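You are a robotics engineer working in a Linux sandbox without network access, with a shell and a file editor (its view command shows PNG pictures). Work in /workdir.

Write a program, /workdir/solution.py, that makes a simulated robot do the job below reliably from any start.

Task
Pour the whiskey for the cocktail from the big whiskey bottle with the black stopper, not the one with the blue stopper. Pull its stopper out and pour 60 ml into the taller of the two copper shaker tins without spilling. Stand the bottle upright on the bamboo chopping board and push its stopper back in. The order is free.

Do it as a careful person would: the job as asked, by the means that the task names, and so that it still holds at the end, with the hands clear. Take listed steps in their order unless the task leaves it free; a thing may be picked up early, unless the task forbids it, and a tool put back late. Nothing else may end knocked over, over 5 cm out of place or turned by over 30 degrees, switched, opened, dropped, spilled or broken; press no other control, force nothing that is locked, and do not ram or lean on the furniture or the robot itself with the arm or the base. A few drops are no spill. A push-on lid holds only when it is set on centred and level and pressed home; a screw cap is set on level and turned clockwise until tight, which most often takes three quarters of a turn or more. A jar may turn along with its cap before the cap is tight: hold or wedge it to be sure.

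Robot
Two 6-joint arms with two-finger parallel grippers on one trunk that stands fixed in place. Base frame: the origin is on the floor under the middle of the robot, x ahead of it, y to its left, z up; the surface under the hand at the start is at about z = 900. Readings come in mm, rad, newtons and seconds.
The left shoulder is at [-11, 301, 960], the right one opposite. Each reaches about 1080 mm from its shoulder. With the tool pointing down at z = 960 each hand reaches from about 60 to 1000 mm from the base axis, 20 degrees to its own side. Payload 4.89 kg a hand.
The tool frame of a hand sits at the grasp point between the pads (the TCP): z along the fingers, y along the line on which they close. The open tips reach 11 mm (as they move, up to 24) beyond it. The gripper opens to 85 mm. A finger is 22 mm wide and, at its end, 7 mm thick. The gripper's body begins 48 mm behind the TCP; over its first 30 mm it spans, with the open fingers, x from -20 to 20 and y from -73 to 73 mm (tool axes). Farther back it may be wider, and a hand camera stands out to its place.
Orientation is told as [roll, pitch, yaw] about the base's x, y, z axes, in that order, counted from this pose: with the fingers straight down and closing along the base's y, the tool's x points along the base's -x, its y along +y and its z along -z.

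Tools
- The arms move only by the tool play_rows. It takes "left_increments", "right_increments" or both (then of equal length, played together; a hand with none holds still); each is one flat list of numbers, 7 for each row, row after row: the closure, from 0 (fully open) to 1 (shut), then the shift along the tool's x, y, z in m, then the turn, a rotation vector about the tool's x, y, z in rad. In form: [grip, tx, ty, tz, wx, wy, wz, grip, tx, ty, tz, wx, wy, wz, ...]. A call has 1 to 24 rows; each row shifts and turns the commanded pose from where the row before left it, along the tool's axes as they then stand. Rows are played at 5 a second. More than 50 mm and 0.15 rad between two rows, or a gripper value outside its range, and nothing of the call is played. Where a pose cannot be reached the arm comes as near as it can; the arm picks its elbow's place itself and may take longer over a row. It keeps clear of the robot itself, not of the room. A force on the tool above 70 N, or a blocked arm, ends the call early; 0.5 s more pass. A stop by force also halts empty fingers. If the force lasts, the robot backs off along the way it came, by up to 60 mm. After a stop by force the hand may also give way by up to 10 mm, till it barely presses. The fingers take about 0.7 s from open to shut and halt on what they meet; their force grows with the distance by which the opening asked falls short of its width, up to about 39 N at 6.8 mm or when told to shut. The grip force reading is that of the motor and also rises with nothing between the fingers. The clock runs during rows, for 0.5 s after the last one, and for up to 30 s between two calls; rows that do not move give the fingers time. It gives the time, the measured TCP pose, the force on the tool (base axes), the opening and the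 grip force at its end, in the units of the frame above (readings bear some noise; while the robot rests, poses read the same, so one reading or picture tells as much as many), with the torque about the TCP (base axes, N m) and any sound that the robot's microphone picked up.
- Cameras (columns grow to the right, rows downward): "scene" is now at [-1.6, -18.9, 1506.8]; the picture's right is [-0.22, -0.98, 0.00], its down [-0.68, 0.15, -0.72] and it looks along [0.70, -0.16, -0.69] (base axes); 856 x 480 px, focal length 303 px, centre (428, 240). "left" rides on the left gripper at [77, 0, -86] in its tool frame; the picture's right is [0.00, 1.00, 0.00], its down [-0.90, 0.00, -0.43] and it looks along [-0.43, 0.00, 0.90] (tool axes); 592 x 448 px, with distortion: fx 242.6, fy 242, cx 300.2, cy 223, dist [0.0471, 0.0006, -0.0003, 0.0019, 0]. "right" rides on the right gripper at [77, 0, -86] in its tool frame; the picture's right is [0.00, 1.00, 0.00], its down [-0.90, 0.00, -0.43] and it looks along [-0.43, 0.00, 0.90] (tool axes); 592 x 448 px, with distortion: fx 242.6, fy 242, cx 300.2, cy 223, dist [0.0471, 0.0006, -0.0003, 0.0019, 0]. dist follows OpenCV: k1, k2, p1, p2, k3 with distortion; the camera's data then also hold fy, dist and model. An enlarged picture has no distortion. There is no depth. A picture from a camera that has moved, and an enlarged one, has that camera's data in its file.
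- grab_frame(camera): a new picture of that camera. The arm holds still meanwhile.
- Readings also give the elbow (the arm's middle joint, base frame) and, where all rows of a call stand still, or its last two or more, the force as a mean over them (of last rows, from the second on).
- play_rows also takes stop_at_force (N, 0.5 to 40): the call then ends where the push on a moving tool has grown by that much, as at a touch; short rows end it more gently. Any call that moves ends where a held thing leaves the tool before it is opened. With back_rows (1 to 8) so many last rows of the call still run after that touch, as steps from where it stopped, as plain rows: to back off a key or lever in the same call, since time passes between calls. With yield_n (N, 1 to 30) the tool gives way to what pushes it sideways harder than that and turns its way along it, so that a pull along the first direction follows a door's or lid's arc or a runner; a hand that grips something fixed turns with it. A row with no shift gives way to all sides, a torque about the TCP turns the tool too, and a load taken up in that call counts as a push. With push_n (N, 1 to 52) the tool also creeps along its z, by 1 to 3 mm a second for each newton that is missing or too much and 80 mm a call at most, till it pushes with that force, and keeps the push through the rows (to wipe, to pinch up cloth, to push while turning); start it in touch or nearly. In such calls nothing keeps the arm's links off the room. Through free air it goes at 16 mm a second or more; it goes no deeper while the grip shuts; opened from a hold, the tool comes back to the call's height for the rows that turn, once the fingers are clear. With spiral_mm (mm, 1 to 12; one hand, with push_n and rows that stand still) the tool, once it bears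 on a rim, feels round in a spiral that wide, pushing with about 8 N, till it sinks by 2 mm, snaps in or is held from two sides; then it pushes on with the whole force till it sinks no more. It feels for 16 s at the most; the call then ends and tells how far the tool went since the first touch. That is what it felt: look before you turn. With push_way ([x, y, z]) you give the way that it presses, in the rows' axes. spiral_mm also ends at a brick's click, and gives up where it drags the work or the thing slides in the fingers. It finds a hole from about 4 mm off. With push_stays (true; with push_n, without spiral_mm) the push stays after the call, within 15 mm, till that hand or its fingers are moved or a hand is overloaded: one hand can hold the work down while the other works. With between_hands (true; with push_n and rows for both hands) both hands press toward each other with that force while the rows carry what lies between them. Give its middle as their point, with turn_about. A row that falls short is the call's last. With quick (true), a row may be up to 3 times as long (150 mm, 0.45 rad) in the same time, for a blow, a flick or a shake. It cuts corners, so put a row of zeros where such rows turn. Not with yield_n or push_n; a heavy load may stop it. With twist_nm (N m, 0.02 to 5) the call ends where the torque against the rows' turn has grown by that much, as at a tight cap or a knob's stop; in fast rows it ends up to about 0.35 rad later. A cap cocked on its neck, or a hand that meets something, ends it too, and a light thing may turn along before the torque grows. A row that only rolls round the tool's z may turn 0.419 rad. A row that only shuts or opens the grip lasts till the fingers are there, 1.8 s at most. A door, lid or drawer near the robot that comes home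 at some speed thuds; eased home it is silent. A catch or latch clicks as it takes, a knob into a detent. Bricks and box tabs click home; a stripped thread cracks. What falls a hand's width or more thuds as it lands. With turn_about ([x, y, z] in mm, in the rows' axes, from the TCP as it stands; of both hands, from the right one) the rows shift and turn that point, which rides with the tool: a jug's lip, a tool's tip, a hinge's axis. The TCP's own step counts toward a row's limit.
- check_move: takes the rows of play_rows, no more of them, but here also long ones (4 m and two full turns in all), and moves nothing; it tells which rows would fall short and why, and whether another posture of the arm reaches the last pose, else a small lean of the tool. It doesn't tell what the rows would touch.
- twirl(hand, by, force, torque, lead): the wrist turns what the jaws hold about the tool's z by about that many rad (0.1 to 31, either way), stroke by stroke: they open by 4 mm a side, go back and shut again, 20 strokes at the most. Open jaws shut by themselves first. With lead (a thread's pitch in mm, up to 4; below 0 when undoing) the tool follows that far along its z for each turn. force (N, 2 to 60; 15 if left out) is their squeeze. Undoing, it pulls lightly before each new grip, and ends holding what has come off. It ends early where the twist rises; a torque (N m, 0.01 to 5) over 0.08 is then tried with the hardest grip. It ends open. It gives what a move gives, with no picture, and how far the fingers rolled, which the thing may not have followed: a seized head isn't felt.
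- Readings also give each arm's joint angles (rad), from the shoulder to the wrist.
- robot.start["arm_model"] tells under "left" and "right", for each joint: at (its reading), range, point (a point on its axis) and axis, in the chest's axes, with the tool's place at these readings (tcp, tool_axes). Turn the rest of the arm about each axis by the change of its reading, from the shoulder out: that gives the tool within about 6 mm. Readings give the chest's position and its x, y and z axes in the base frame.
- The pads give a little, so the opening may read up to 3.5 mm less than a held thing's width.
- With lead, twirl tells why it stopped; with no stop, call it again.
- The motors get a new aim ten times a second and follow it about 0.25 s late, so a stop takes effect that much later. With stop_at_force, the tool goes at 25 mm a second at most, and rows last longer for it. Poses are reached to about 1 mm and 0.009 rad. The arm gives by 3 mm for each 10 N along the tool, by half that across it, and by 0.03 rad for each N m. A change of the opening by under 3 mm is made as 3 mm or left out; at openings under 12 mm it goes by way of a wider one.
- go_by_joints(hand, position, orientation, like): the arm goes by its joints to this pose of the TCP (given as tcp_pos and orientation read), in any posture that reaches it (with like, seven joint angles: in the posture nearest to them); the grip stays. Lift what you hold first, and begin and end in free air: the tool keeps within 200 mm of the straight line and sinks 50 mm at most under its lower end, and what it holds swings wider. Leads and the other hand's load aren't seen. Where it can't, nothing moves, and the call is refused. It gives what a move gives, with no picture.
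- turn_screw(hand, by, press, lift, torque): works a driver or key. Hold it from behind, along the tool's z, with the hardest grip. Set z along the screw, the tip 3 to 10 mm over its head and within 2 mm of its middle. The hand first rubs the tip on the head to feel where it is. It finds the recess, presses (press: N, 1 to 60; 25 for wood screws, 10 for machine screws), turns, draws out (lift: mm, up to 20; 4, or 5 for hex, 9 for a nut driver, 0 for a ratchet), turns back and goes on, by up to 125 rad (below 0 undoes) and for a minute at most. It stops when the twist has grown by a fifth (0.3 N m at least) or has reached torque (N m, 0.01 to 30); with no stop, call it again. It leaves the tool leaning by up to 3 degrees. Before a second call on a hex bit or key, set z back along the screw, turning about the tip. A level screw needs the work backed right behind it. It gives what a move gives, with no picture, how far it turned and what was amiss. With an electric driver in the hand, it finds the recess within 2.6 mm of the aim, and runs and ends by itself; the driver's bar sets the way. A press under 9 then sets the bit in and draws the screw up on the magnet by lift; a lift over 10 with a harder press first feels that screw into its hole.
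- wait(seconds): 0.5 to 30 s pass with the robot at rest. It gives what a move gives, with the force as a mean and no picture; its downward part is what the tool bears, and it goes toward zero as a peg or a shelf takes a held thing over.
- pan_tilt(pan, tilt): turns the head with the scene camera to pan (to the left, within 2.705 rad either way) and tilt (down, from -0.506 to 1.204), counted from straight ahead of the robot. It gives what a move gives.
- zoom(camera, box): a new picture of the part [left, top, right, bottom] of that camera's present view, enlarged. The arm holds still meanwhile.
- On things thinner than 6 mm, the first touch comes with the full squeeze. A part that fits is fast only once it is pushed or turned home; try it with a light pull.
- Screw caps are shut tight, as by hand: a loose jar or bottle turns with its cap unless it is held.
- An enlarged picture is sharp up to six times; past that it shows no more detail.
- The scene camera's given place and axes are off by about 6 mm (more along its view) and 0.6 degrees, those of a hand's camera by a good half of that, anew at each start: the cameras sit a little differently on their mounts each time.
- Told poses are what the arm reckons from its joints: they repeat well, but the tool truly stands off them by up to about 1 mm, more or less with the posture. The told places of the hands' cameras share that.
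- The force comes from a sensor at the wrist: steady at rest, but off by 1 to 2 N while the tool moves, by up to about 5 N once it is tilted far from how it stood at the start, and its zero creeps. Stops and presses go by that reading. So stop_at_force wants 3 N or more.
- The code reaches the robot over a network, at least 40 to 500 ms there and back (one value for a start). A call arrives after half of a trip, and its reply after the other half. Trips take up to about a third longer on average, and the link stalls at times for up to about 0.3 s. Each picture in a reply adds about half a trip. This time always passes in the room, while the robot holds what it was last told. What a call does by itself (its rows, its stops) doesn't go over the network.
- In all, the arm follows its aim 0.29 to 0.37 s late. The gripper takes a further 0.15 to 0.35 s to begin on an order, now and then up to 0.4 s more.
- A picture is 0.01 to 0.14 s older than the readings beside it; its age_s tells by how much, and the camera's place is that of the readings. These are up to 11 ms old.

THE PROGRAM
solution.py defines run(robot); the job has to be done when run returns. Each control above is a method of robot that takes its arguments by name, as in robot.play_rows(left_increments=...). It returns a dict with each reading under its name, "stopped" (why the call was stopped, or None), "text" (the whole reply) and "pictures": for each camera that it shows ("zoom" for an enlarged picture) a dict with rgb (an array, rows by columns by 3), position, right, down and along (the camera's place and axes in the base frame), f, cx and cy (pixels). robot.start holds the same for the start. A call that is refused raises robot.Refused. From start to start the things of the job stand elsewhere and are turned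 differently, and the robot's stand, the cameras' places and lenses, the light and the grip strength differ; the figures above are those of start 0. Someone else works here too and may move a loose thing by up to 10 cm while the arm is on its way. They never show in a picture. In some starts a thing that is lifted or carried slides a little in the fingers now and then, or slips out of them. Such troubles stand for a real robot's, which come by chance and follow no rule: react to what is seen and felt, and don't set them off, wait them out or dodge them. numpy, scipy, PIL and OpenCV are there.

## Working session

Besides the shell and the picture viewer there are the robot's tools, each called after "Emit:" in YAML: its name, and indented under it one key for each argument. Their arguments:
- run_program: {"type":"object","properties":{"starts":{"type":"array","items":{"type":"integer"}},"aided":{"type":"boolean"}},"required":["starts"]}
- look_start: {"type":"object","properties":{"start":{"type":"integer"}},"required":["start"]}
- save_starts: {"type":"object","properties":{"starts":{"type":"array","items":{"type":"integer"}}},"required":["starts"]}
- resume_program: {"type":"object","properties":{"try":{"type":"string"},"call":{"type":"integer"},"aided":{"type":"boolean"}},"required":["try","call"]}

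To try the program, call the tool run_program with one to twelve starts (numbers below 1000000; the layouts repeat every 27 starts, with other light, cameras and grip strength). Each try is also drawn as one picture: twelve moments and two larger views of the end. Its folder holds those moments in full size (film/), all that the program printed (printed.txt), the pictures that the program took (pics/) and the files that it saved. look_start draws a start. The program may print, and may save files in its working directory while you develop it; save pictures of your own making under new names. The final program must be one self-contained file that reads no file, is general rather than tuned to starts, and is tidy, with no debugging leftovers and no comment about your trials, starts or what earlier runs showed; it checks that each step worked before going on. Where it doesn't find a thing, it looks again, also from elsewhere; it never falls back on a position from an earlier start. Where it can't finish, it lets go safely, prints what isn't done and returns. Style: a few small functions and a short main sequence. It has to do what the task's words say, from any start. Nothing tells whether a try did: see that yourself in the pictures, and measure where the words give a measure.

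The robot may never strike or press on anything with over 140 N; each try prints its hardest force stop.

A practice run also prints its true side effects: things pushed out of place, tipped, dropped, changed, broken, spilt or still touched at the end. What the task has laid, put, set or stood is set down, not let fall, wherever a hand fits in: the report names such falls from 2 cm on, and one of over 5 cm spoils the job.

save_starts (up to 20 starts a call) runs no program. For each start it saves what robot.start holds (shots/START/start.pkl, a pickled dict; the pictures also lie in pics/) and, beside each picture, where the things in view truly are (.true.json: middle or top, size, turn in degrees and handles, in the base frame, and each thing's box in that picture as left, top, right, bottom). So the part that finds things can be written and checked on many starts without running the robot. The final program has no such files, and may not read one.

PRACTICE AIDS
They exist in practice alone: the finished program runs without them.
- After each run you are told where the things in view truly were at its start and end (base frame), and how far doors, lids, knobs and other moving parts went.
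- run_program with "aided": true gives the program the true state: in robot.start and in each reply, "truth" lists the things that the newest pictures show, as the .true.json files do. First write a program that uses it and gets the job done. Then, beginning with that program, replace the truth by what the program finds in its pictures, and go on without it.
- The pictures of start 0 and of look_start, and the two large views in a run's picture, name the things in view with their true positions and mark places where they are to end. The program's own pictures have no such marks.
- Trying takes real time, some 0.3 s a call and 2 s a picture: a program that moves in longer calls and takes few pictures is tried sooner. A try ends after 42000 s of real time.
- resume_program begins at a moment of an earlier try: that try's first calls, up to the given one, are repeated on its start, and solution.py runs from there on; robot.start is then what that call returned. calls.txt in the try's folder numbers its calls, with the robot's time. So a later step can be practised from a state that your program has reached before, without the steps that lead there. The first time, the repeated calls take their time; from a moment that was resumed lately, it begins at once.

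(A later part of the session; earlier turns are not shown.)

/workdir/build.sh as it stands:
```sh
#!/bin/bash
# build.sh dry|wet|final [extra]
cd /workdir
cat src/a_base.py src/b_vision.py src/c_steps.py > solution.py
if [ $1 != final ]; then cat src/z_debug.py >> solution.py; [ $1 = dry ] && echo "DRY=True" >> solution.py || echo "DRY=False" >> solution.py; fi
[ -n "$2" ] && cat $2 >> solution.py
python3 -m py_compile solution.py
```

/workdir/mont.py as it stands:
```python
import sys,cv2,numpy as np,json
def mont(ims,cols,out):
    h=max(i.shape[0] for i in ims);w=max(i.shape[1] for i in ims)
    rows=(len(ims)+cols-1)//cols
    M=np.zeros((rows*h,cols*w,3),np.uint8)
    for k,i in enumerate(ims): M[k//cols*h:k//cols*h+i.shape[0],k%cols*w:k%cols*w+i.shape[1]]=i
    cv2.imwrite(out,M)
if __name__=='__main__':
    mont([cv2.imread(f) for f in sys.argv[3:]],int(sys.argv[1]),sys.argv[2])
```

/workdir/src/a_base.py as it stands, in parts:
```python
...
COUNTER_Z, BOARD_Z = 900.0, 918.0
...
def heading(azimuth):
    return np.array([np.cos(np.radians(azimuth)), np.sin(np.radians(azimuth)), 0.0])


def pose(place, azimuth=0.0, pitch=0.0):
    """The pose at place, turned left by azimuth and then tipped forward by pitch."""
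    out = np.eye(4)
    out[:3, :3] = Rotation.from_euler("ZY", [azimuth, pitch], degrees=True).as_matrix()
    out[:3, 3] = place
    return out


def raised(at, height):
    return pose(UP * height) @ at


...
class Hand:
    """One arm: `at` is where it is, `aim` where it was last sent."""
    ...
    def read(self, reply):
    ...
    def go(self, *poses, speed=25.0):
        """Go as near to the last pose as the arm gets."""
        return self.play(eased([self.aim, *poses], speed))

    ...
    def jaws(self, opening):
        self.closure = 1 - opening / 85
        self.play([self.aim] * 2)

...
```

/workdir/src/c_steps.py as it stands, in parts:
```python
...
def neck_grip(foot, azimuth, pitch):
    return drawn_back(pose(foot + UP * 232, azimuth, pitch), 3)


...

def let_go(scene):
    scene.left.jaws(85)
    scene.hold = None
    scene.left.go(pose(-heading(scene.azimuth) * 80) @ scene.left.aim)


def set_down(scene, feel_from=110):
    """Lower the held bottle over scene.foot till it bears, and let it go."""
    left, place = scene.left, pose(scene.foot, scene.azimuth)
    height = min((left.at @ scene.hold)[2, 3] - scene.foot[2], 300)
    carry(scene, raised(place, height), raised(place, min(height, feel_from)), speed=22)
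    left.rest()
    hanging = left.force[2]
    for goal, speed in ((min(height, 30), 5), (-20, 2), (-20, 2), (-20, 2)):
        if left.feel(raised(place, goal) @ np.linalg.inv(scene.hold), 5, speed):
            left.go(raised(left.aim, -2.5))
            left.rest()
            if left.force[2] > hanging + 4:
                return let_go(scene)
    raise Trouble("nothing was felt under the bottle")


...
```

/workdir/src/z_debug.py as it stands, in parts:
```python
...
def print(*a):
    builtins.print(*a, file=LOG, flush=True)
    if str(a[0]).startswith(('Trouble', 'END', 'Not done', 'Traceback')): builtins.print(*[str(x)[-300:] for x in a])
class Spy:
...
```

```bash
cd /workdir && cat src/b_vision.py; cat src/z_debug.py; cat /tmp/extra.py
```

```text
# ---------------------------------------------------------------- pictures

def pixels(picture, points):
    offset = np.asarray(points, float) - picture["position"]
    depth = np.maximum(offset @ picture["along"], 1.0)
    x, y = offset @ picture["right"] / depth, offset @ picture["down"] / depth
    if "dist" in picture:
        k1, k2, p1, p2, _ = picture["dist"]
        r2 = x * x + y * y
        bulge = 1 + r2 * (k1 + r2 * k2)
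        x, y = (x * bulge + 2 * p1 * x * y + p2 * (r2 + 2 * x * x),
                y * bulge + 2 * p2 * x * y + p1 * (r2 + 2 * y * y))
    return picture["cx"] + picture["f"] * x, picture["cy"] + picture.get("fy", picture["f"]) * y


def sample(picture, image, points):
    """The values of an image of the picture's size at a grid of points in the room."""
    u, v = pixels(picture, points)
    return cv2.remap(image, u.astype(np.float32), v.astype(np.float32), cv2.INTER_LINEAR)


def grid(origin, across, columns, down, rows):
    return origin + np.asarray(columns)[None, :, None] * across + np.asarray(rows)[:, None, None] * down


def level_grid(xs, ys, height):
    return grid(UP * height, heading(0), xs, heading(90), ys)


def sideways(picture, points):
    """The level direction square to the camera's line of sight, to its left."""
    left = np.cross(UP, points - picture["position"])
    return left / np.linalg.norm(left, axis=-1, keepdims=True)


def ramp(values, low, high):
    return np.clip((values - low) / (high - low), 0, 1).astype(np.float32)


def tints(colour):
    """How far each pixel has each of the colours that tell the things apart, 0 to 1."""
    red, green, blue = np.moveaxis(colour, -1, 0)
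    total = red + green + blue + 0.08
    out = {"green": ramp((green - red) / total, 0.02, 0.10) * ramp((green - blue) / total, -0.05, -0.01),
           "blue": ramp((blue - green) / total, 0.04, 0.12),
           "amber": ramp((red - blue) / total, 0.10, 0.34),
           "white": ramp(colour.min(-1), 0.45, 0.7)}
    out["black"] = ramp(colour.max(-1), 0.45, 0.28) * (1 - out["blue"]) * (1 - out["amber"])
    return out


class Cameras:
    """Takes pictures and adds "colour", balanced so that the marble top is white."""

    def __init__(self, robot):
        self.robot, self.white, self.last = robot, {}, {}
        for name, picture in robot.start["pictures"].items():
            rgb = picture["rgb"].reshape(-1, 3).astype(np.float32)
            rgb = rgb[rgb.max(1) < 252]
            self.white[name] = np.median(rgb[rgb.min(1) >= np.percentile(rgb.min(1), 85)], axis=0)

    def balanced(self, name, picture):
        return dict(picture, colour=picture["rgb"].astype(np.float32) / self.white[name])

    def look(self, name):
        self.last[name] = self.balanced(name, self.robot.grab_frame(camera=name)["pictures"][name])
        return self.last[name]

    def turn_head(self, target):
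        x, y, z = np.asarray(target) - UP * 1550
        self.robot.pan_tilt(pan=float(np.arctan2(y, x)), tilt=float(np.arctan2(-z, np.hypot(x, y))))
        return self.look("scene")

    def zoom(self, name, target, span):
        """An enlargement, span mm high at target. The camera stands as at its last look."""
        picture = self.last[name]
        size = np.array(picture["rgb"].shape[1::-1])
        share = span / np.linalg.norm(target - picture["position"]) * picture["f"] / size[1]
        half = size / 2 * np.clip(share, 1 / 6, 0.9)
        middle = np.clip(pixels(picture, target), half, size - half)
        box = [int(n) for n in (*(middle - half), *(middle + half))]
        return self.balanced(name, self.robot.zoom(camera=name, box=box)["pictures"]["zoom"])


# ---------------------------------------------------------------- finding things

# What a bottle looks like from the side, part by part: its tint, its height,
# offsets from the axis where that tint is, and offsets where it is not.
OPEN_RYE = [("green", 232, (-10, 0, 10), (-24, 24)), ("not green", 268, (-8, 0, 8), ()),
            ("not green", 200, (-12, 0, 12), ()), ("not green", 175, (-20, 0, 20), ())]
RYE = [("black", 268, (-11, 0, 11), (-28, 28)), *OPEN_RYE]
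WHEAT = [("blue", 268, (-11, 0, 11), (-28, 28)), ("blue", 232, (-10, 0, 10), (-24, 24))]
BITTERS = [("black", 164, (-8, 0, 8), (-24, 24)), ("black", 112, (-16, 0, 16), (-36, 36)),
           ("not green", 112, (-16, 0, 16), ()), ("white", 50, (-14, 0, 14), ())]


def find_bottle(picture, parts):
    """Roughly where the foot of such a bottle stands, or None."""
    feet = level_grid(np.arange(350, 1100, 5.0), np.arange(-500, 350, 3.0), COUNTER_Z)
    left, tint, score = sideways(picture, feet), tints(picture["colour"]), 1
    tint["green"] = cv2.morphologyEx(tint["green"], cv2.MORPH_CLOSE, np.ones((5, 5)))
    tint["not green"] = 1 - tint["green"]
    for name, height, inside, outside in parts:
        shown = [sample(picture, tint[name], feet + UP * height + left * offset) for offset in inside + outside]
        part = np.mean(shown[:len(inside)], axis=0) - sum(shown[len(inside):]) / 2.5
        score = score * np.clip(part + 0.1 * (name == "white"), 0, 1) ** 0.5
    score = cv2.GaussianBlur(score, (0, 0), 1.0)
    return feet[np.unravel_index(score.argmax(), score.shape)] if score.max() > 0.3 else None


def span_of(profile, places, level):
    """The first and the last place where the profile passes level."""
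    above = np.flatnonzero(profile > level)
    if len(above) == 0 or above[0] == 0 or above[-1] == len(profile) - 1:
        return None
    return np.array([np.interp(level, profile[[outer, inner]], places[[outer, inner]])
                     for outer, inner in ((above[0] - 1, above[0]), (above[-1] + 1, above[-1]))])


def find_band(picture, near, reach, stoppered=False):
    """The middle and the width of the neck's band as seen in the upright plane through near."""
    left = sideways(picture, near)
    across, heights = np.arange(-reach, reach, 0.33), np.arange(-55, 75, 0.33)
    colour = sample(picture, picture["colour"], grid(near, left, across, UP, heights))
    tint = tints(cv2.GaussianBlur(colour, (0, 0), 1))
    mask = cv2.morphologyEx((tint["green"] > 0.5).astype(np.uint8), cv2.MORPH_OPEN, np.ones((5, 5)))
    mask = cv2.morphologyEx(mask, cv2.MORPH_CLOSE, np.ones((31, 13)))
    found = []
    for x, y, w, h, area in cv2.connectedComponentsWithStats(mask)[2][1:]:
        if not (45 < w < 170 and 0.4 < h / w < 1.0 and area > 0.6 * w * h) or x < 22 or y < 10:
            continue
        head = tint["black"][y + h // 2 + w: y + h // 2 + int(1.25 * w), x:x + w]
        if stoppered and (head.size == 0 or head.mean() < 0.5):
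            continue
        columns, rows = slice(x - 22, x + w + 22), slice(y - 10, y + h + 10)
        excess = np.maximum(colour[rows, columns, 1] - colour[rows, columns, 0], 0) * (tint["green"][rows, columns] > 0)
        wide = np.percentile(excess, 75, axis=0)
        tall = np.percentile(excess[:, 22 + w // 5:22 + w - w // 5], 75, axis=1)
        sides = span_of(wide, across[columns], 0.4 * np.median(wide[22:-22]))
        ends = span_of(tall, heights[rows], 0.5 * np.median(tall[10:-10]))
        if sides is not None and ends is not None:
            found.append((near + left * sides.mean() + UP * ends.mean(), sides[1] - sides[0]))
    return min(found, key=lambda band: np.linalg.norm(band[0] - near), default=None)


def find_outline(picture, foot, heights):
    """The bottle's right and left edge between those heights, as offsets from its axis."""
    across = np.arange(-88, 88, 0.25)
    strip = sample(picture, picture["colour"],
                   grid(foot, sideways(picture, foot), across, UP, np.arange(*heights)))
    profile = cv2.GaussianBlur(strip.mean(0, keepdims=True), (0, 0), 1.5)[0]
    edges = span_of(np.abs(np.gradient(profile, across, axis=0)).max(1), across, 0.025)
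    if edges is None:
        raise Trouble("the bottle's outline is not to be seen")
    return edges


def outline_width(slant, distance):
    """How wide the bottle looks from that far when its wide side is turned by slant."""
    cos, sin, edges = np.cos(np.radians(slant)), np.sin(np.radians(slant)), []
    for x, y in np.array([[1, 1], [1, -1], [-1, 1], [-1, -1]]) * [HALF_WIDTH - CORNER, HALF_DEPTH - CORNER]:
        edges += [(x * cos - y * sin + side) * distance / (distance + x * sin + y * cos) for side in (-CORNER, CORNER)]
    return np.ptp(edges, axis=0)


def find_level(picture, foot, edge):
    """The height of the whiskey, read just inside the bottle's right edge, beside the label."""
    left = sideways(picture, foot)
    heights = np.arange(40, 200, 0.1)
    front = foot + np.cross(UP, left) * (HALF_DEPTH - 4.5)
    strip = sample(picture, picture["colour"], grid(front, left, 0.95 * edge + np.arange(3, 8, 0.25), UP, heights))
    red, _, blue = np.moveaxis(strip, -1, 0)
    amber = ((red - blue) / (strip.sum(-1) + 0.3)).mean(1)
    step = np.argmax(np.cumsum(amber - (amber[:200].mean() + amber[-200:].mean()) / 2))
    if not 60 < step < len(heights) - 60 or amber[step - 50:step].mean() < amber[step:step + 50].mean() + 0.08:
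        raise Trouble("the whiskey's level is not to be seen")
    below, above = amber[step - 45:step - 20].mean(), amber[step + 20:step + 45].mean()
    return foot[2] + heights[step - 20] + 0.1 * ramp(amber[step - 20:step + 20], above, below).sum()


def view_error(picture, hand):
    """The shift that corrects what is seen beside the hand, from the lowest corner of its camera's housing."""
    offsets = np.arange(-35, 35, 0.5)
    corner = (hand @ HOUSING_CORNER)[:3]
    shade = sample(picture, picture["colour"], grid(corner, hand[:3, 0], offsets, hand[:3, 2], offsets)).mean(-1)
    dark = np.argwhere(cv2.GaussianBlur(shade, (0, 0), 1) < 0.6 * np.median(shade[:8]))
    if len(dark) < 100:
        raise Trouble("the hand is not to be seen")
    up, forward = offsets[0] + 0.5 * dark[:6].mean(0)
    return -forward * hand[:3, 0] - up * hand[:3, 2]


def find_lean(picture, bottle):
    """By how much the bottle's long edges are tipped beyond those of the given pose."""
    leans, across, along = np.arange(-9, 9.01, 0.1), np.arange(-120, 62, 0.4), np.arange(-75.0, 75.0)
    sharpness = []
    for lean in leans:
        face = bottle @ pose([0, -HALF_DEPTH, 90], 0, lean)
        strip = sample(picture, picture["colour"], grid(face[:3, 3], face[:3, 0], across, face[:3, 2], along))
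        sharpness.append(np.square(np.diff(strip.mean(0), axis=0)).sum())
    if max(sharpness) < 2 * np.median(sharpness):
        raise Trouble("the bottle's edges are not to be seen")
    return leans[cv2.GaussianBlur(np.array([sharpness]), (0, 0), 2).argmax()]


def fit_outline(solid, corners, size):
    """How well a polygon, drawn in a patch of that size, fits at best, and the patch's column and row there."""
    shape = cv2.fillPoly(np.zeros(size, np.float32), [np.round(corners * 16).astype(np.int32)], 1, shift=4)
    edges = shape - cv2.GaussianBlur(shape, (0, 0), 4)
    _, fit, _, place = cv2.minMaxLoc(cv2.matchTemplate(solid, edges, cv2.TM_CCORR))
    return fit / np.maximum(edges, 0).sum(), *place


def find_eye_error(picture, hand):
    """How far an open hand's camera sits off its told place, in the hand's axes, from the fingertips; or None."""
    step, middle, tips = 0.2, (hand @ [8, 0, -11, 1])[:3], []
    offsets = np.arange(-18, 30, step)
    for outward in (-hand[:3, 1], hand[:3, 1]):
        plane = grid(middle + outward * 42.5, outward, offsets, hand[:3, 2], offsets)
        solid = ramp(sample(picture, picture["colour"], plane).max(-1), 0.85, 0.35)
        fit, column, row = fit_outline(solid, FINGER_OUTLINE / step + 25, (100, 110))
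        if fit < 0.25:
            return None
        tips.append(plane[row + 25, column + 25])
    _, gap, skew = (tips[1] - tips[0]) @ hand[:3, :3]
    eye = middle - (np.mean(tips, axis=0) - picture["position"]) * 85 / gap
    return (eye - picture["position"]) @ hand[:3, :3] if abs(skew) < 1.2 else None


def find_cork(picture, hand):
    """The pose of the cork's tip in a hand that is seen along its closing line, before the wall."""
    step = 0.25
    across, along = np.arange(-58, 58, step), np.arange(-40, 75, step)
    colour = sample(picture, picture["colour"], grid(hand[:3, 3], hand[:3, 2], across, hand[:3, 0], along))
    wall = np.linspace(colour[:, :15].mean(1), colour[:, -15:].mean(1), len(across), axis=1)
    solid = ramp((np.abs(colour - wall) / (wall + 0.02)).max(-1), 0.08, 0.25)
    solid = cv2.morphologyEx(solid, cv2.MORPH_CLOSE, np.ones((7, 7)))
    tip, fits = np.array([140, 220]), []
    for lean in np.arange(-25, 25.1, 0.5):
        corners = STOPPER_OUTLINE @ pose([0, 0, 0], lean)[:2, :2] / step + tip
        fits.append((*fit_outline(solid, corners, (250, 280)), lean))
    fit, *corner, lean = max(fits)
    column, row = tip + corner
    finger = span_of(solid[row - 190:row - 160].mean(0), across, 0.9)
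    if finger is None or fit < 0.25 or abs(across[column] - finger.mean()) > 14:
        raise Trouble("the stopper is not to be seen between the fingers")
    return pose([CORK_REACH, 0, across[column] - finger.mean()], 0, -90 - lean)


def rim_scores(picture, middles):
    """How well a dark mouth of the tall tin's size and height shows at each of these places."""
    shade = np.log(cv2.GaussianBlur(picture["colour"].mean(-1), (0, 0), 0.6) + 0.05)
    seen = np.ones_like(shade)
    steps = []
    for way in map(heading, range(0, 360, 10)):
        outside, inside = middles + way * (TIN_RADIUS + 2), middles + way * (TIN_RADIUS - 4)
        step = sample(picture, shade, outside) - sample(picture, shade, inside)
        steps.append(ramp(step, 0, 0.8) * sample(picture, seen, outside))
    return np.mean(steps, axis=0)


def find_tin(picture, near, reach):
    """The middle of the tall tin's rim, or None."""
    for half, step in ((reach, 3.0), (6, 0.5)):
        offsets = np.arange(-half, half + step, step)
        middles = level_grid(near[0] + offsets, near[1] + offsets, COUNTER_Z + TIN_HEIGHT)
        scores = cv2.GaussianBlur(rim_scores(picture, middles), (0, 0), 1 / step)
        near = middles[np.unravel_index(scores.argmax(), scores.shape)]
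    return near if scores.max() > 0.55 else None


def find_board(picture):
    """Places on the board with room for the bottle's foot, their room, and what lies on the board."""
    step = 3.0
    places = level_grid(np.arange(290, 900, step), np.arange(-300, 550, step), BOARD_Z)
    colour = cv2.GaussianBlur(sample(picture, picture["colour"], places), (0, 0), 1.5) + 0.03
    red, green, blue = np.moveaxis(colour, -1, 0)
    wood = ((blue < 0.6 * red) & (green > 0.55 * red) & (green < 0.85 * red) & (red > 0.4)).astype(np.uint8)
    count, labels, stats, _ = cv2.connectedComponentsWithStats(cv2.morphologyEx(wood, cv2.MORPH_OPEN, np.ones((9, 9))))
    if count < 2 or stats[1:, 4].max() * step ** 2 < 40000:
        return None
    board = labels == 1 + stats[1:, 4].argmax()
    hues = np.log(np.dstack([red, (green / red) ** 3, blue / red]))
    bare = board & (np.abs(hues - np.median(hues[board], axis=0)).max(-1) < 0.3)
    whole = cv2.fillConvexPoly(np.zeros_like(wood), cv2.convexHull(cv2.findNonZero(board.astype(np.uint8))), 1)
    clutter = (cv2.erode(whole, np.ones((11, 11))) > 0) & ~bare
    clutter = cv2.morphologyEx(clutter.astype(np.uint8), cv2.MORPH_OPEN, np.ones((3, 3))) > 0
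    room = cv2.distanceTransform(((whole > 0) & ~clutter).astype(np.uint8), cv2.DIST_L2, 5) * step
    roomy = room[::3, ::3] > 60
    return places[::3, ::3][roomy], room[::3, ::3][roomy], places[::3, ::3][clutter[::3, ::3]]




# ======== development only
np.set_printoptions(legacy='1.25', precision=1, suppress=True, linewidth=200)
import traceback, builtins
LOG = open('log.txt', 'w')
def print(*a):
    builtins.print(*a, file=LOG, flush=True)
    if str(a[0]).startswith(('Trouble', 'END', 'Not done', 'Traceback')): builtins.print(*[str(x)[-300:] for x in a])
class Spy:
    def __init__(s, robot):
        s.robot, s.start, s.n, s.truth, s.r = robot, robot.start, 0, {}, dict(robot.start)
        s.Refused = robot.Refused; s.fresh = {}
    def __getattr__(s, name):
        def call(**kw):
            r = getattr(s.robot, name)(**kw); s.n += 1
            if 'time' in r: s.r = r
            s.fresh = {}
            for t in r.get('truth', []):
                k = t['name']
                if k == 'cork stopper' and abs((t['yaw'] - 142)) < 2 and t['centre'][2] == 1158 and t['centre'][0] > 690 and t['centre'][1] < -150: continue
                s.truth[k] = s.fresh[k] = t
            extra = {k: v for k, v in r.items() if not k.startswith(('left_', 'right_', 'left j', 'right j', 'chest', 'head', 'time', 'text', 'pictures', 'truth', 'taken', 'every', 'stopped in')) and v is not None and 'times;' not in k and name != 'check_move'}
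            if 'as much as was asked' in extra.get('stopped', ''): extra['stopped'] = extra['stopped'][:17] + ' touch'
            opts = {k: v for k, v in kw.items() if 'increments' not in k and k != 'push_way'} if name == 'play_rows' else {}
            if extra or opts:
                h = 'left' if 'left_increments' in kw else 'right'
                print(f'   #{s.n} t={s.r["time"]} {name} {opts} {h}', r.get(h + '_tcp_pos'), 'F', r.get(h + '_force'), 'gap', r.get(h + '_finger_gap'), str(extra)[:330])
            if name == 'grab_frame' or name == 'zoom':
                for k, h in (('rye whiskey bottle', 'left'), ('cork stopper', 'right')):
                    H = getattr(SC[0], h) if SC else None
                    if k in s.fresh and H is not None and H.closure == 1:
                        t = s.fresh[k]; p = (np.linalg.inv(H.at) @ [*t['centre'], 1])[:3]
                        if h not in LAST or np.linalg.norm(p - LAST[h]) > 2:
                            LAST[h] = p; print(f'   #{s.n} t={s.r["time"]} in {h}', p, 'tilt', t['tilt'], 'yaw', t['yaw'], 'gap', H.gap)
            return r
        return call
SC = []; SPY = []; LAST = {}
def _trace(name, after=None):
    f = globals()[name]
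    def g(*a, **k):
        n0 = SPY[0].n; out = f(*a, **k)
        print(f'{name} #{n0}-{SPY[0].n} t={SPY[0].r["time"]}', after(out, *a) if after else '')
        return out
    globals()[name] = g
def _err(k, p):
    t = SPY[0].truth.get(k)
    return None if t is None or p is None else (np.array(p) - t['centre'])[:2]
def _rye():
    t = SPY[0].truth.get('rye whiskey bottle'); return t and (t['centre'], t['yaw'], t['tilt'])
def _cork():
    t = SPY[0].truth.get('cork stopper')
    return t and ((np.linalg.inv(SC[0].right.at) @ [*t['centre'], 1])[:3], t['tilt'])
_init = Scene.__init__
def _i(self, robot): _init(self, robot); SC.append(self)
Scene.__init__ = _i
_trace('survey', lambda o, s: ('err', _err('rye whiskey bottle', s.foot), s.neighbours))
_trace('sight_bottle', lambda o, s: (round(float(o), 1), 'err', _err('rye whiskey bottle', s.foot), _rye()))
_trace('locate_bottle', lambda o, s: ('err', _err('rye whiskey bottle', s.foot)))
_trace('plan_neck_grip', lambda o, s: o)
_trace('measure_turn', lambda o, s: (o, 'true', _rye() and (_rye()[1] + 104 + 90) % 180 - 90))
_trace('choose_place', lambda o, s, t: o)
_trace('measure_cork', lambda o, s: ('tip', o[:3, 3], 'middle', (o @ [0, 0, 16.5, 1])[:3], 'tilt', round(float(np.degrees(o[2, 2])), 1), 'true', _cork()))
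_trace('tin_stays', lambda o, s: (o, 'err', _err('large copper shaker tin', s.tin)))
_trace('find_lean', lambda o, p, b: ('lean', round(float(o), 2), 'believed', round(float(np.degrees(np.arccos(b[2, 2]))), 2), 'true', _rye()))
_trace('find_eye_error', lambda o, p, h: o)
_trace('view_error', lambda o, p, h: o)
_trace('set_down')
_trace('read_ullage', lambda o, s: ('ullage', round(float(o), 2), 'ml', round(float((o - (s.full or o)) * ML_PER_MM), 1), 'hold', (s.hold @ [0, 0, 129, 1])[:3], 'true', _rye() and (np.linalg.inv(s.left.at) @ [*_rye()[0], 1])[:3]))
_trace('draw_stopper')
_trace('push_stopper', lambda o, s: s.right.heard)
_outline = find_outline
def find_outline(*a):
    o = _outline(*a); print('      outline', o, round(float(np.ptp(o)), 1)); return o
_jaws = Hand.jaws
def _j(s, o):
    _jaws(s, o)
    if o == 0: print('   shut', s.side, s.gap, s.force)
Hand.jaws = _j
_tip = tip
def tip(scene, start, beyond):
    print('tip #%d start' % SPY[0].n, round(start, 2), 'beyond', round(beyond, 2), 'poured', round(scene.poured, 1))
    if DRY:
        _tip(scene, 77, -7); globals()['WANTED_ML'] = -100
    else:
        _tip(scene, start, beyond)
        b = scene.left.at @ scene.hold; print('   after tip:'); find_lean(scene.cameras.zoom('scene', (b @ [0, 0, 125, 1])[:3], 230), b)
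_run = run
def run(robot):
    SPY.append(Spy(robot))
    try:
        _run(SPY[0])
        s = SC[0]
        if not DRY and not s.open and s.tin is not None:
            s.right.move(PARKED, pose(s.tin + [77, 0, 130], 0, 90)); s.cameras.look('right'); s.cameras.zoom('right', s.tin, 130)
            s.right.move(PARKED)
    except Exception: print(traceback.format_exc())
    t = SPY[0].truth.get('cork stopper')
    print('END poured', round(SC[0].poured, 1), 'heard', SC[0].right.heard, t and (t['centre'], t['tilt']))

def run(robot):
    L = Hand(robot, 'left'); L.closure = 1
    robot.pan_tilt(pan=0.09, tilt=0.7); C = Cameras(robot) if robot.start.get('pictures') else None
    def shot(tag):
        p = robot.grab_frame(camera='scene'); t = [(x['centre'], x['tilt']) for x in p['truth'] if x['name'] in ('rye whiskey bottle',)]
        u, v = pixels(p['pictures']['scene'], [487, 45, 1150])
        z = robot.zoom(camera='scene', box=[int(u - 71), int(v - 40), int(u + 71), int(v + 40)])
        builtins.print(tag, L.at[:3, 3], L.gap, L.force, t, L.heard)
    shot('held')
    for o in (34, 45, 85):
        L.jaws(o); shot(o)
    L.go(pose(-heading(-84) * 80) @ L.aim); shot('back')
```

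```bash
cd /workdir && ls runs | tail -5; ls runs/024*/ runs/024*/pics | tail -30; cat runs/024*/printed.txt; sed -n 30,50p runs/023_start70/calls.txt; sed -n 1,30p runs/023_start70/log.txt
```

```text
023_start68
023_start69
023_start70
023_start72
024_start70
runs/024_start70/:
calls.txt
film
film.png
log.txt
pics
printed.txt
solution.py

runs/024_start70/pics:
054_scene.json
054_scene.png
055_zoom.json
055_zoom.png
057_scene.json
057_scene.png
058_zoom.json
058_zoom.png
060_scene.json
060_scene.png
061_zoom.json
061_zoom.png
063_scene.json
063_scene.png
064_zoom.json
064_zoom.png
066_scene.json
066_scene.png
067_zoom.json
067_zoom.png
held [ 487.4   44.7 1161.3] 28.8 [-0.7  1.6 -0.3] [([487.0, 48.0, 1048.0], 1)] 
34 [ 487.8   45.3 1160.8] 34.4 [-0.3  1.3 -4.1] [([486.0, 49.0, 1048.0], 1)] 
45 [ 488.1   45.1 1160.7] 45.2 [ 0.5  0.5 -4.2] [([483.0, 49.0, 1049.0], 2)] 
85 [ 488.3   45.3 1160.2] 85.3 [0.  0.5 0.3] [([487.0, 51.0, 1047.0], 0)] 
back [ 479.   124.  1159.1] 85.3 [0.  0.1 0.8] [([487.0, 51.0, 1047.0], 0)] 
30 44.6 s pan_tilt
31 44.7 s grab_frame
32 45.0 s check_move
33 45.2 s check_move
34 45.3 s check_move
35 45.4 s check_move
36 50.3 s play_rows
37 51.5 s wait
38 55.9 s play_rows
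39 59.4 s play_rows
40 60.8 s play_rows
41 62.0 s wait
42 64.8 s play_rows
43 66.8 s play_rows
44 70.0 s play_rows
45 70.1 s grab_frame
46 70.4 s zoom
47 72.1 s play_rows
48 73.5 s play_rows
49 74.7 s play_rows
50 76.7 s play_rows
find_eye_error #4-4 t=6.8 [ 8.  -0.8  0. ]
survey #4-7 t=8.2 ('err', array([-4., -5.]), [array([ 755., -212.,  900.]), array([ 565., -149.,  900.])])
plan_neck_grip #8-9 t=10.4 (-45, 30)
sight_bottle #10-12 t=14.3 (6.8, 'err', array([ 2.3, -2.4]), ([794.0, -12.0, 1029.0], 6.0, 0))
sight_bottle #13-15 t=16.8 (2.6, 'err', array([ 0.2, -0.9]), ([794.0, -12.0, 1029.0], 6.0, 0))
   #17 t=21.8 play_rows {'stop_at_force': 6} left [792.4, -11.7, 1133.6] F [-1.5, 0.2, 0.3] gap 70.4 {}
   shut left 29.3 [-0.1  1.3  0.6]
   #23 t=31.1 in left [ 54.5  -0.  -93. ] tilt 0 yaw 4.0 gap 28.8
   #25 t=35.5 in left [  52.9    0.2 -100.2] tilt 1 yaw 28.0 gap 28.8
      outline [-51.7  38.4] 90.1
      outline [-35.2  38. ] 73.2
      outline [-51.2  53.4] 104.6
measure_turn #21-29 t=42.9 (49.0, 'true', 48.0)
choose_place #29-35 t=44.6 (array([488.,  42., 918.]), -35, -84.0)
   #38 t=55.9 play_rows {'stop_at_force': 5} left [487.0, 44.5, 1182.1] F [0.3, 0.2, -9.2] gap 28.8 {}
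   #39 t=59.4 play_rows {'stop_at_force': 5} left [487.4, 44.7, 1161.4] F [-0.1, 0.6, -6.6] gap 28.8 {'stopped': 'stopped in row 15 touch'}
set_down #35-43 t=66.8 
sight_bottle #44-46 t=70.0 (31.5, 'err', array([ 0.8, -0.9]), ([457.0, 52.0, 1047.0], -34.0, 0))
Trouble: the bottle has been moved
find_eye_error #53-53 t=82.9 [ 8.  -0.4  0.4]
survey #53-56 t=84.4 ('err', array([18., -6.]), [array([ 755., -212.,  900.]), array([ 565., -149.,  900.])])
plan_neck_grip #57-58 t=86.6 (-45, 30)
sight_bottle #59-61 t=90.5 (23.0, 'err', array([ 3.8, -3.8]), ([457.0, 52.0, 1047.0], -34.0, 0))
plan_neck_grip #61-62 t=90.5 (-45, 30)
sight_bottle #63-65 t=92.4 (1.3, 'err', array([ 4.9, -4.6]), ([457.0, 52.0, 1047.0], -34.0, 0))
sight_bottle #66-68 t=94.9 (2.9, 'err', array([ 2.7, -2.6]), ([457.0, 52.0, 1047.0], -34.0, 0))
   #70 t=100.0 play_rows {'stop_at_force': 6} left [458.5, 52.1, 1151.8] F [-0.6, 0.3, -0.1] gap 70.4 {}
   shut left 29.3 [-1.4 -0.4  0.2]
   #76 t=108.6 in left [ 52.3   0.2 -90.5] tilt 0 yaw -34.0 gap 28.8
      outline [-37.7  29.4] 67.1
```

```bash
cd /workdir && python3 mont.py 2 /tmp/m.png runs/024_start70/pics/055_zoom.png runs/024_start70/pics/058_zoom.png runs/024_start70/pics/061_zoom.png runs/024_start70/pics/064_zoom.png
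```

```text
(no output)
```

View /tmp/m.png

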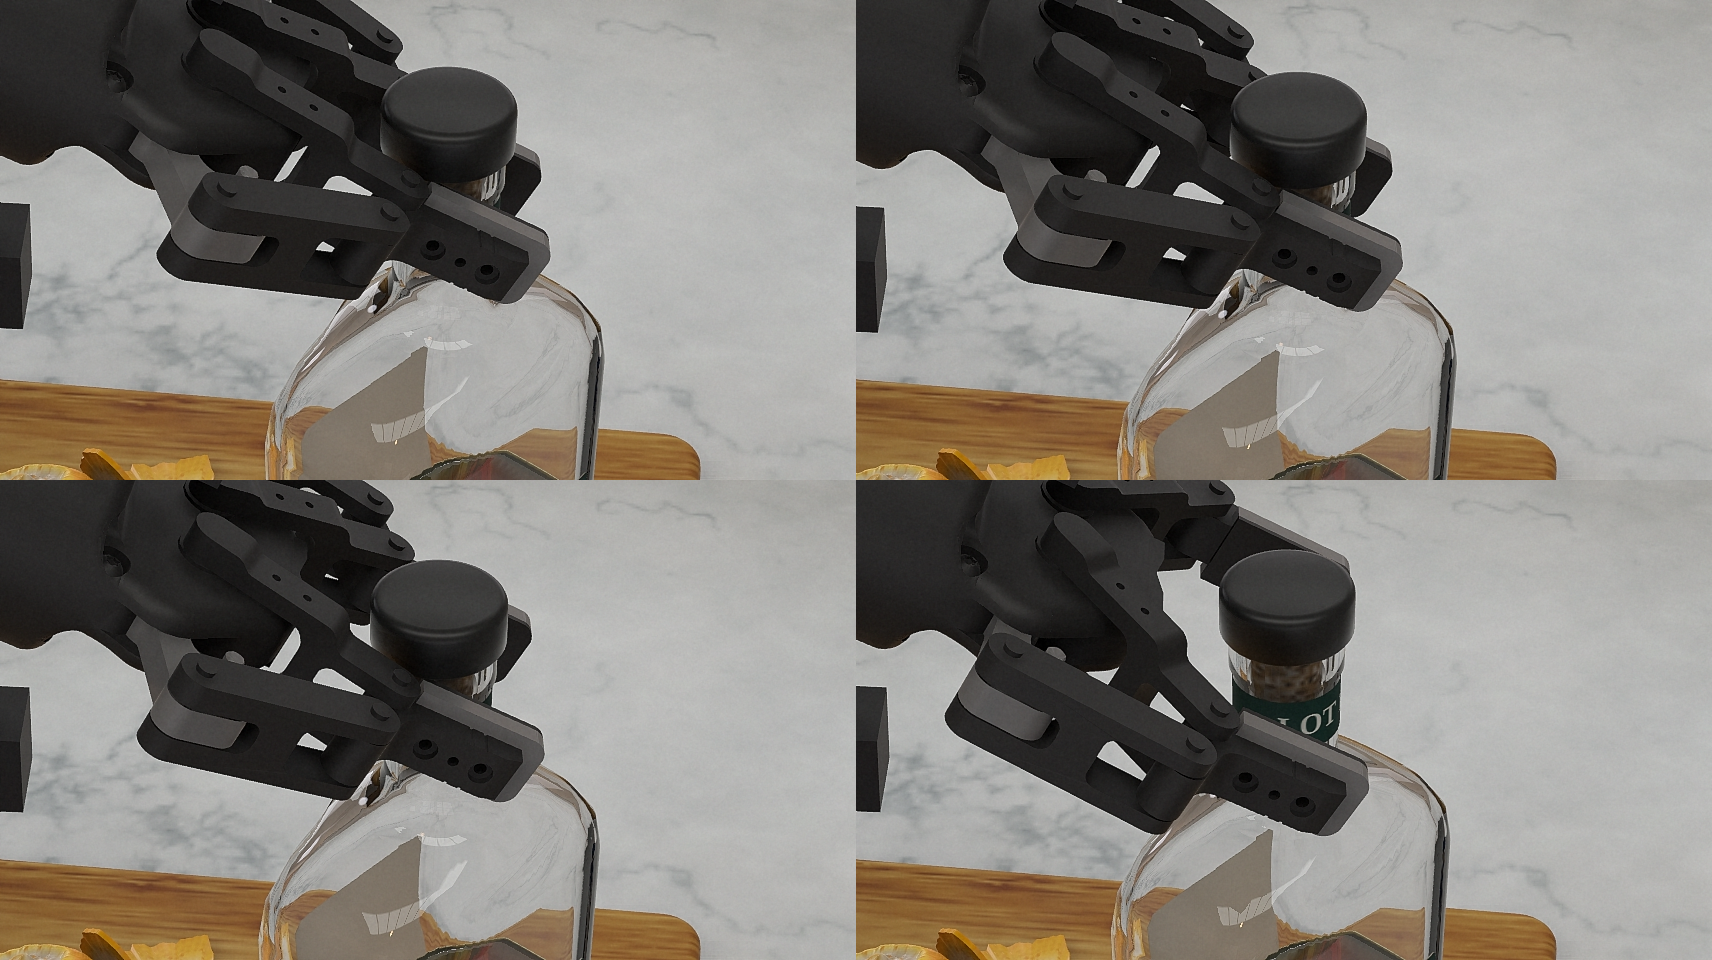

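```bash
cd /workdir && python3 - <<'E'
import re
p='src/c_steps.py'; s=open(p).read()
old=s[s.index("def let_go(scene):"):s.index("def set_down(scene")]
new='''def let_go(scene):
    """Loosen the grip, sink by as much as the bottle has slid so that no finger hooks the stopper, and leave."""
    left = scene.left
    slid = (left.at @ scene.hold)[2, 3] - scene.foot[2]
    left.jaws(left.gap + 7)
    left.go(raised(left.aim, -np.clip(slid, 0, 12)), speed=5)
    left.jaws(85)
    scene.hold = None
    left.go(pose(-heading(scene.azimuth) * 80) @ left.aim)


'''
s=s.replace(old,new); open(p,'w').write(s)
E
grep -n "" runs/022_start64/log.txt | sed -n 1,24p; sed -n 38,48p runs/022_start64/calls.txt
cat > /tmp/extra.py <<'E'

def run(robot):
    SPY.append(Spy(robot))
    class S: pass
    s = S(); L = s.left = Hand(robot, 'left'); L.closure = 1
    az = np.degrees(np.arctan2(L.at[1, 0], L.at[0, 0])); pitch = np.degrees(np.arcsin(-L.at[2, 0]))
    s.azimuth = az
    s.hold = np.linalg.inv(neck_grip(np.zeros(3), az, pitch)) @ pose([0, 0, 0], az)
    s.foot = (L.at @ s.hold)[:3, 3].copy(); builtins.print('foot', s.foot); s.foot[2] = BOARD_Z
    robot.pan_tilt(pan=0.09, tilt=0.7)
    def shot(tag):
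        p = robot.grab_frame(camera='scene'); t = [(x['centre'], x['tilt']) for x in p['truth'] if x['name'] in ('rye whiskey bottle',)]
        builtins.print(tag, L.at[:3, 3], L.gap, L.force, t, L.heard)
    shot('held')
    j = L.jaws
    def jj(o):
        shot('before'); j(o); shot(o)
    L.jaws = jj
    let_go(s); shot('back')
E
./build.sh dry /tmp/extra.py
```

```text
1:find_eye_error #4-4 t=7.3 [-1.8  4.9 -2.8]
2:survey #4-7 t=8.6 ('err', array([-16.,   0.]), [array([ 795., -206.,  900.]), array([ 610., -143.,  900.])])
3:plan_neck_grip #8-9 t=10.6 (-45, 30)
4:sight_bottle #10-12 t=14.4 (17.6, 'err', array([ 1.5, -1.9]), ([846.0, -5.0, 1029.0], 66.0, 0))
5:plan_neck_grip #12-13 t=14.4 (-45, 30)
6:sight_bottle #14-16 t=16.3 (1.8, 'err', array([ 2.7, -3.2]), ([846.0, -5.0, 1029.0], 66.0, 0))
7:sight_bottle #17-19 t=18.6 (3.4, 'err', array([ 0.6, -0.6]), ([846.0, -5.0, 1029.0], 66.0, 0))
8:   #21 t=23.2 play_rows {'stop_at_force': 6} left [845.2, -4.5, 1134.0] F [-1.9, 0.4, -0.6] gap 70.4 {}
9:   shut left 29.2 [-1.8  0.8 -0.5]
10:   #27 t=32.6 in left [ 54.7   1.5 -90.1] tilt 1 yaw 66.0 gap 29.2
11:   #29 t=38.1 in left [ 56.4   1.  -95.7] tilt 0 yaw 91.0 gap 29.2
12:      outline [-49.9  55.1] 105.1
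13:      outline [-49.5  52.9] 102.4
14:      outline [-32.1  33.7] 65.8
15:measure_turn #25-33 t=45.1 (-69.0, 'true', -69.0)
16:choose_place #33-36 t=46.8 (array([488.,  51., 918.]), -80, -11.0)
17:   #40 t=61.5 play_rows {'stop_at_force': 5} left [484.6, 51.3, 1182.1] F [-0.4, 0.7, -11.4] gap 29.2 {}
18:   #41 t=64.9 play_rows {'stop_at_force': 5} left [484.2, 51.1, 1162.6] F [-0.5, 0.7, -8.7] gap 29.2 {'stopped': 'stopped in row 14 touch'}
19:   #44 t=69.8 play_rows {} left [483.0, 51.5, 1162.8] F [-0.2, 1.9, 0.4] gap 85.1 {'heard': 'pop'}
20:set_down #36-45 t=71.7 
21:sight_bottle #46-48 t=75.7 (44.1, 'err', array([1. , 1.7]), ([476.0, 92.0, 1047.0], 107.0, 0))
22:Trouble: the bottle has been moved
23:find_eye_error #55-55 t=89.6 [-2.5  5.4 -3. ]
24:survey #55-58 t=91.1 ('err', array([14.,  2.]), [array([ 795., -203.,  900.]), array([ 605., -140.,  900.])])
38 56.1 s play_rows
39 57.2 s wait
40 61.5 s play_rows
41 64.9 s play_rows
42 66.2 s play_rows
43 67.3 s wait
44 69.8 s play_rows
45 71.7 s play_rows
46 75.7 s play_rows
47 75.8 s grab_frame
48 76.1 s zoom
```

Emit:
resume_program:
  try: "023_start70"
  call: 41
  aided: true

```text
start 70: the program ran to its end; ended at 73 s after 11 calls; force stops 0; side effects: none; picture: runs/025_start70/film.png
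truly, at the start (base frame, mm): rye whiskey bottle middle [794.0, -12.0, 1029.0], turned 6.0 degrees; large copper shaker tin middle [456.0, -272.0, 988.0], turned 95.0 degrees; chopping board top [528.0, 143.0, 918.0], turned 88.0 degrees; bitters cap middle [570.0, -145.0, 1062.0], turned 112.0 degrees; cork stopper middle [754.0, -208.0, 1158.0], turned 142.0 degrees; bitters bottle middle [570.0, -145.0, 984.0], turned 112.0 degrees; gilt glass mug middle [587.0, -344.0, 946.0], turned 18.0 degrees; gilt rocks glass middle [435.0, -450.0, 946.0], turned 110.0 degrees; torn orange end middle [482.0, -67.0, 917.0], turned 90.0 degrees; half-lifted orange peel middle [568.0, 163.0, 968.0], turned 90.0 degrees; part-peeled orange middle [541.0, 187.0, 955.0], turned 90.0 degrees; tall copper jigger middle [550.0, -515.0, 961.0], turned 90.0 degrees
truly, at the end (base frame, mm): rye whiskey bottle middle [487.0, 51.0, 1047.0], turned -36.0 degrees; large copper shaker tin middle [456.0, -272.0, 988.0], turned 95.0 degrees; chopping board top [528.0, 143.0, 918.0], turned 88.0 degrees; cork stopper middle [487.0, 51.0, 1176.0], turned -36.0 degrees; half-lifted orange peel middle [568.0, 163.0, 968.0], turned 90.0 degrees; part-peeled orange middle [541.0, 187.0, 955.0], turned 90.0 degrees; bamboo chopping board middle [528.0, 143.0, 909.0], turned 88.0 degrees; orange peel middle [601.0, 152.0, 923.0]; bitters cap middle [570.0, -145.0, 1062.0], turned 112.0 degrees; torn orange end middle [482.0, -67.0, 917.0], turned 90.0 degrees; bitters bottle middle [570.0, -145.0, 984.0], turned 112.0 degrees; tall copper jigger middle [550.0, -515.0, 961.0], turned 90.0 degrees; black muddler middle [540.0, -625.0, 1004.0], turned 90.0 degrees; small copper shaker tin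 middle [425.0, -565.0, 964.0], turned 90.0 degrees; cork stopper middle [754.0, -208.0, 1158.0], turned 142.0 degrees
foot [488.1  42.2 927.8]
held [ 487.4   44.7 1161.3] 28.8 [-0.7  1.6 -0.3] [([487.0, 48.0, 1048.0], 1)] 
before [ 487.4   44.7 1161.3] 28.8 [-0.7  1.6 -0.3] [([487.0, 48.0, 1048.0], 1)] 
35.8 [ 487.9   45.3 1160.7] 35.6 [-0.2  1.3 -4.1] [([486.0, 49.0, 1048.0], 1)] 
before [ 486.6   44.2 1149.4] 35.6 [-0.3  0.1  0.8] [([487.0, 51.0, 1047.0], 0)] 
85 [ 486.6   44.3 1149.4] 85.3 [-0.2  0.2  0.8] [([487.0, 51.0, 1047.0], 0)] 
back [ 479.   123.9 1150. ] 85.3 [0.1 0.3 0.6] [([487.0, 51.0, 1047.0], 0)]
```

Emit:
resume_program:
  try: "022_start64"
  call: 43
  aided: true

```text
start 64: the program ran to its end; ended at 77 s after 11 calls; force stops 0; side effects: none; picture: runs/026_start64/film.png
truly, at the start (base frame, mm): rye whiskey bottle middle [846.0, -5.0, 1029.0], turned 66.0 degrees; large copper shaker tin middle [459.0, -274.0, 988.0], turned -137.0 degrees; chopping board top [578.0, 143.0, 918.0], turned 88.0 degrees; bitters cap middle [620.0, -145.0, 1062.0], turned 112.0 degrees; part-peeled orange middle [591.0, 188.0, 955.0], turned 90.0 degrees; half-lifted orange peel middle [618.0, 163.0, 968.0], turned 90.0 degrees
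truly, at the end (base frame, mm): rye whiskey bottle middle [471.0, 55.0, 1047.0], turned 100.0 degrees; large copper shaker tin middle [459.0, -274.0, 988.0], turned -137.0 degrees; chopping board top [578.0, 143.0, 918.0], turned 88.0 degrees; cork stopper middle [471.0, 55.0, 1176.0], turned 100.0 degrees; part-peeled orange middle [591.0, 188.0, 955.0], turned 90.0 degrees; half-lifted orange peel middle [618.0, 163.0, 968.0], turned 90.0 degrees; torn orange end middle [532.0, -67.0, 917.0], turned 90.0 degrees; bamboo chopping board middle [578.0, 143.0, 909.0], turned 88.0 degrees; bitters cap middle [620.0, -145.0, 1062.0], turned 112.0 degrees; orange peel middle [651.0, 152.0, 923.0]; bitters bottle middle [620.0, -145.0, 984.0], turned 112.0 degrees; small copper shaker tin middle [475.0, -565.0, 964.0], turned 90.0 degrees; tall copper jigger middle [600.0, -515.0, 961.0], turned 90.0 degrees; black muddler middle [590.0, -625.0, 1004.0], turned 90.0 degrees
truly, parts that move: syrup pump slides from 0 (shut) to 13 (open) mm: -0 at the start, -0 to -0 on the way, -0 at the end
foot [486.1  49.9 929. ]
held [ 483.7   51.4 1162.5] 29.2 [-0.7  1.4 -2.1] [([475.0, 53.0, 1049.0], 2)] 
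before [ 483.7   51.4 1162.5] 29.2 [-0.7  1.4 -2.1] [([475.0, 53.0, 1049.0], 2)] 
36.2 [ 483.4   51.1 1161.8] 35.6 [-1.1  0.4 -5.5] [([475.0, 55.0, 1048.0], 2)] 
before [ 484.6   51.3 1149.4] 36.0 [-0.3  0.2  0.3] [([471.0, 55.0, 1047.0], 0)] 
85 [ 484.7   51.3 1149.4] 85.1 [-0.5  0.1  0.1] [([471.0, 55.0, 1047.0], 0)] 
back [ 405.9   66.7 1149.5] 85.1 [-0.7  0.  -0.2] [([471.0, 55.0, 1047.0], 0)]
```

```bash
cd /workdir && sed -n '/^def let_go/,/^def set_down/p' src/c_steps.py && ./build.sh wet && tail -3 solution.py && ls runs | tail -3
```

```text
def let_go(scene):
    """Loosen the grip, sink by as much as the bottle has slid so that no finger hooks the stopper, and leave."""
    left = scene.left
    slid = (left.at @ scene.hold)[2, 3] - scene.foot[2]
    left.jaws(left.gap + 7)
    left.go(raised(left.aim, -np.clip(slid, 0, 12)), speed=5)
    left.jaws(85)
    scene.hold = None
    left.go(pose(-heading(scene.azimuth) * 80) @ left.aim)


def set_down(scene, feel_from=110):
    t = SPY[0].truth.get('cork stopper')
    print('END poured', round(SC[0].poured, 1), 'heard', SC[0].right.heard, t and (t['centre'], t['tilt']))
DRY=False
024_start70
025_start70
026_start64
```

```bash
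cd /workdir && sed -i 's|self.closure = 1 - opening / 85|self.closure = max(1 - opening / 85, 0)|' src/a_base.py && ./build.sh wet && grep -n "self.closure = " solution.py
```

```text
139:        self.closure = max(1 - opening / 85, 0)
```

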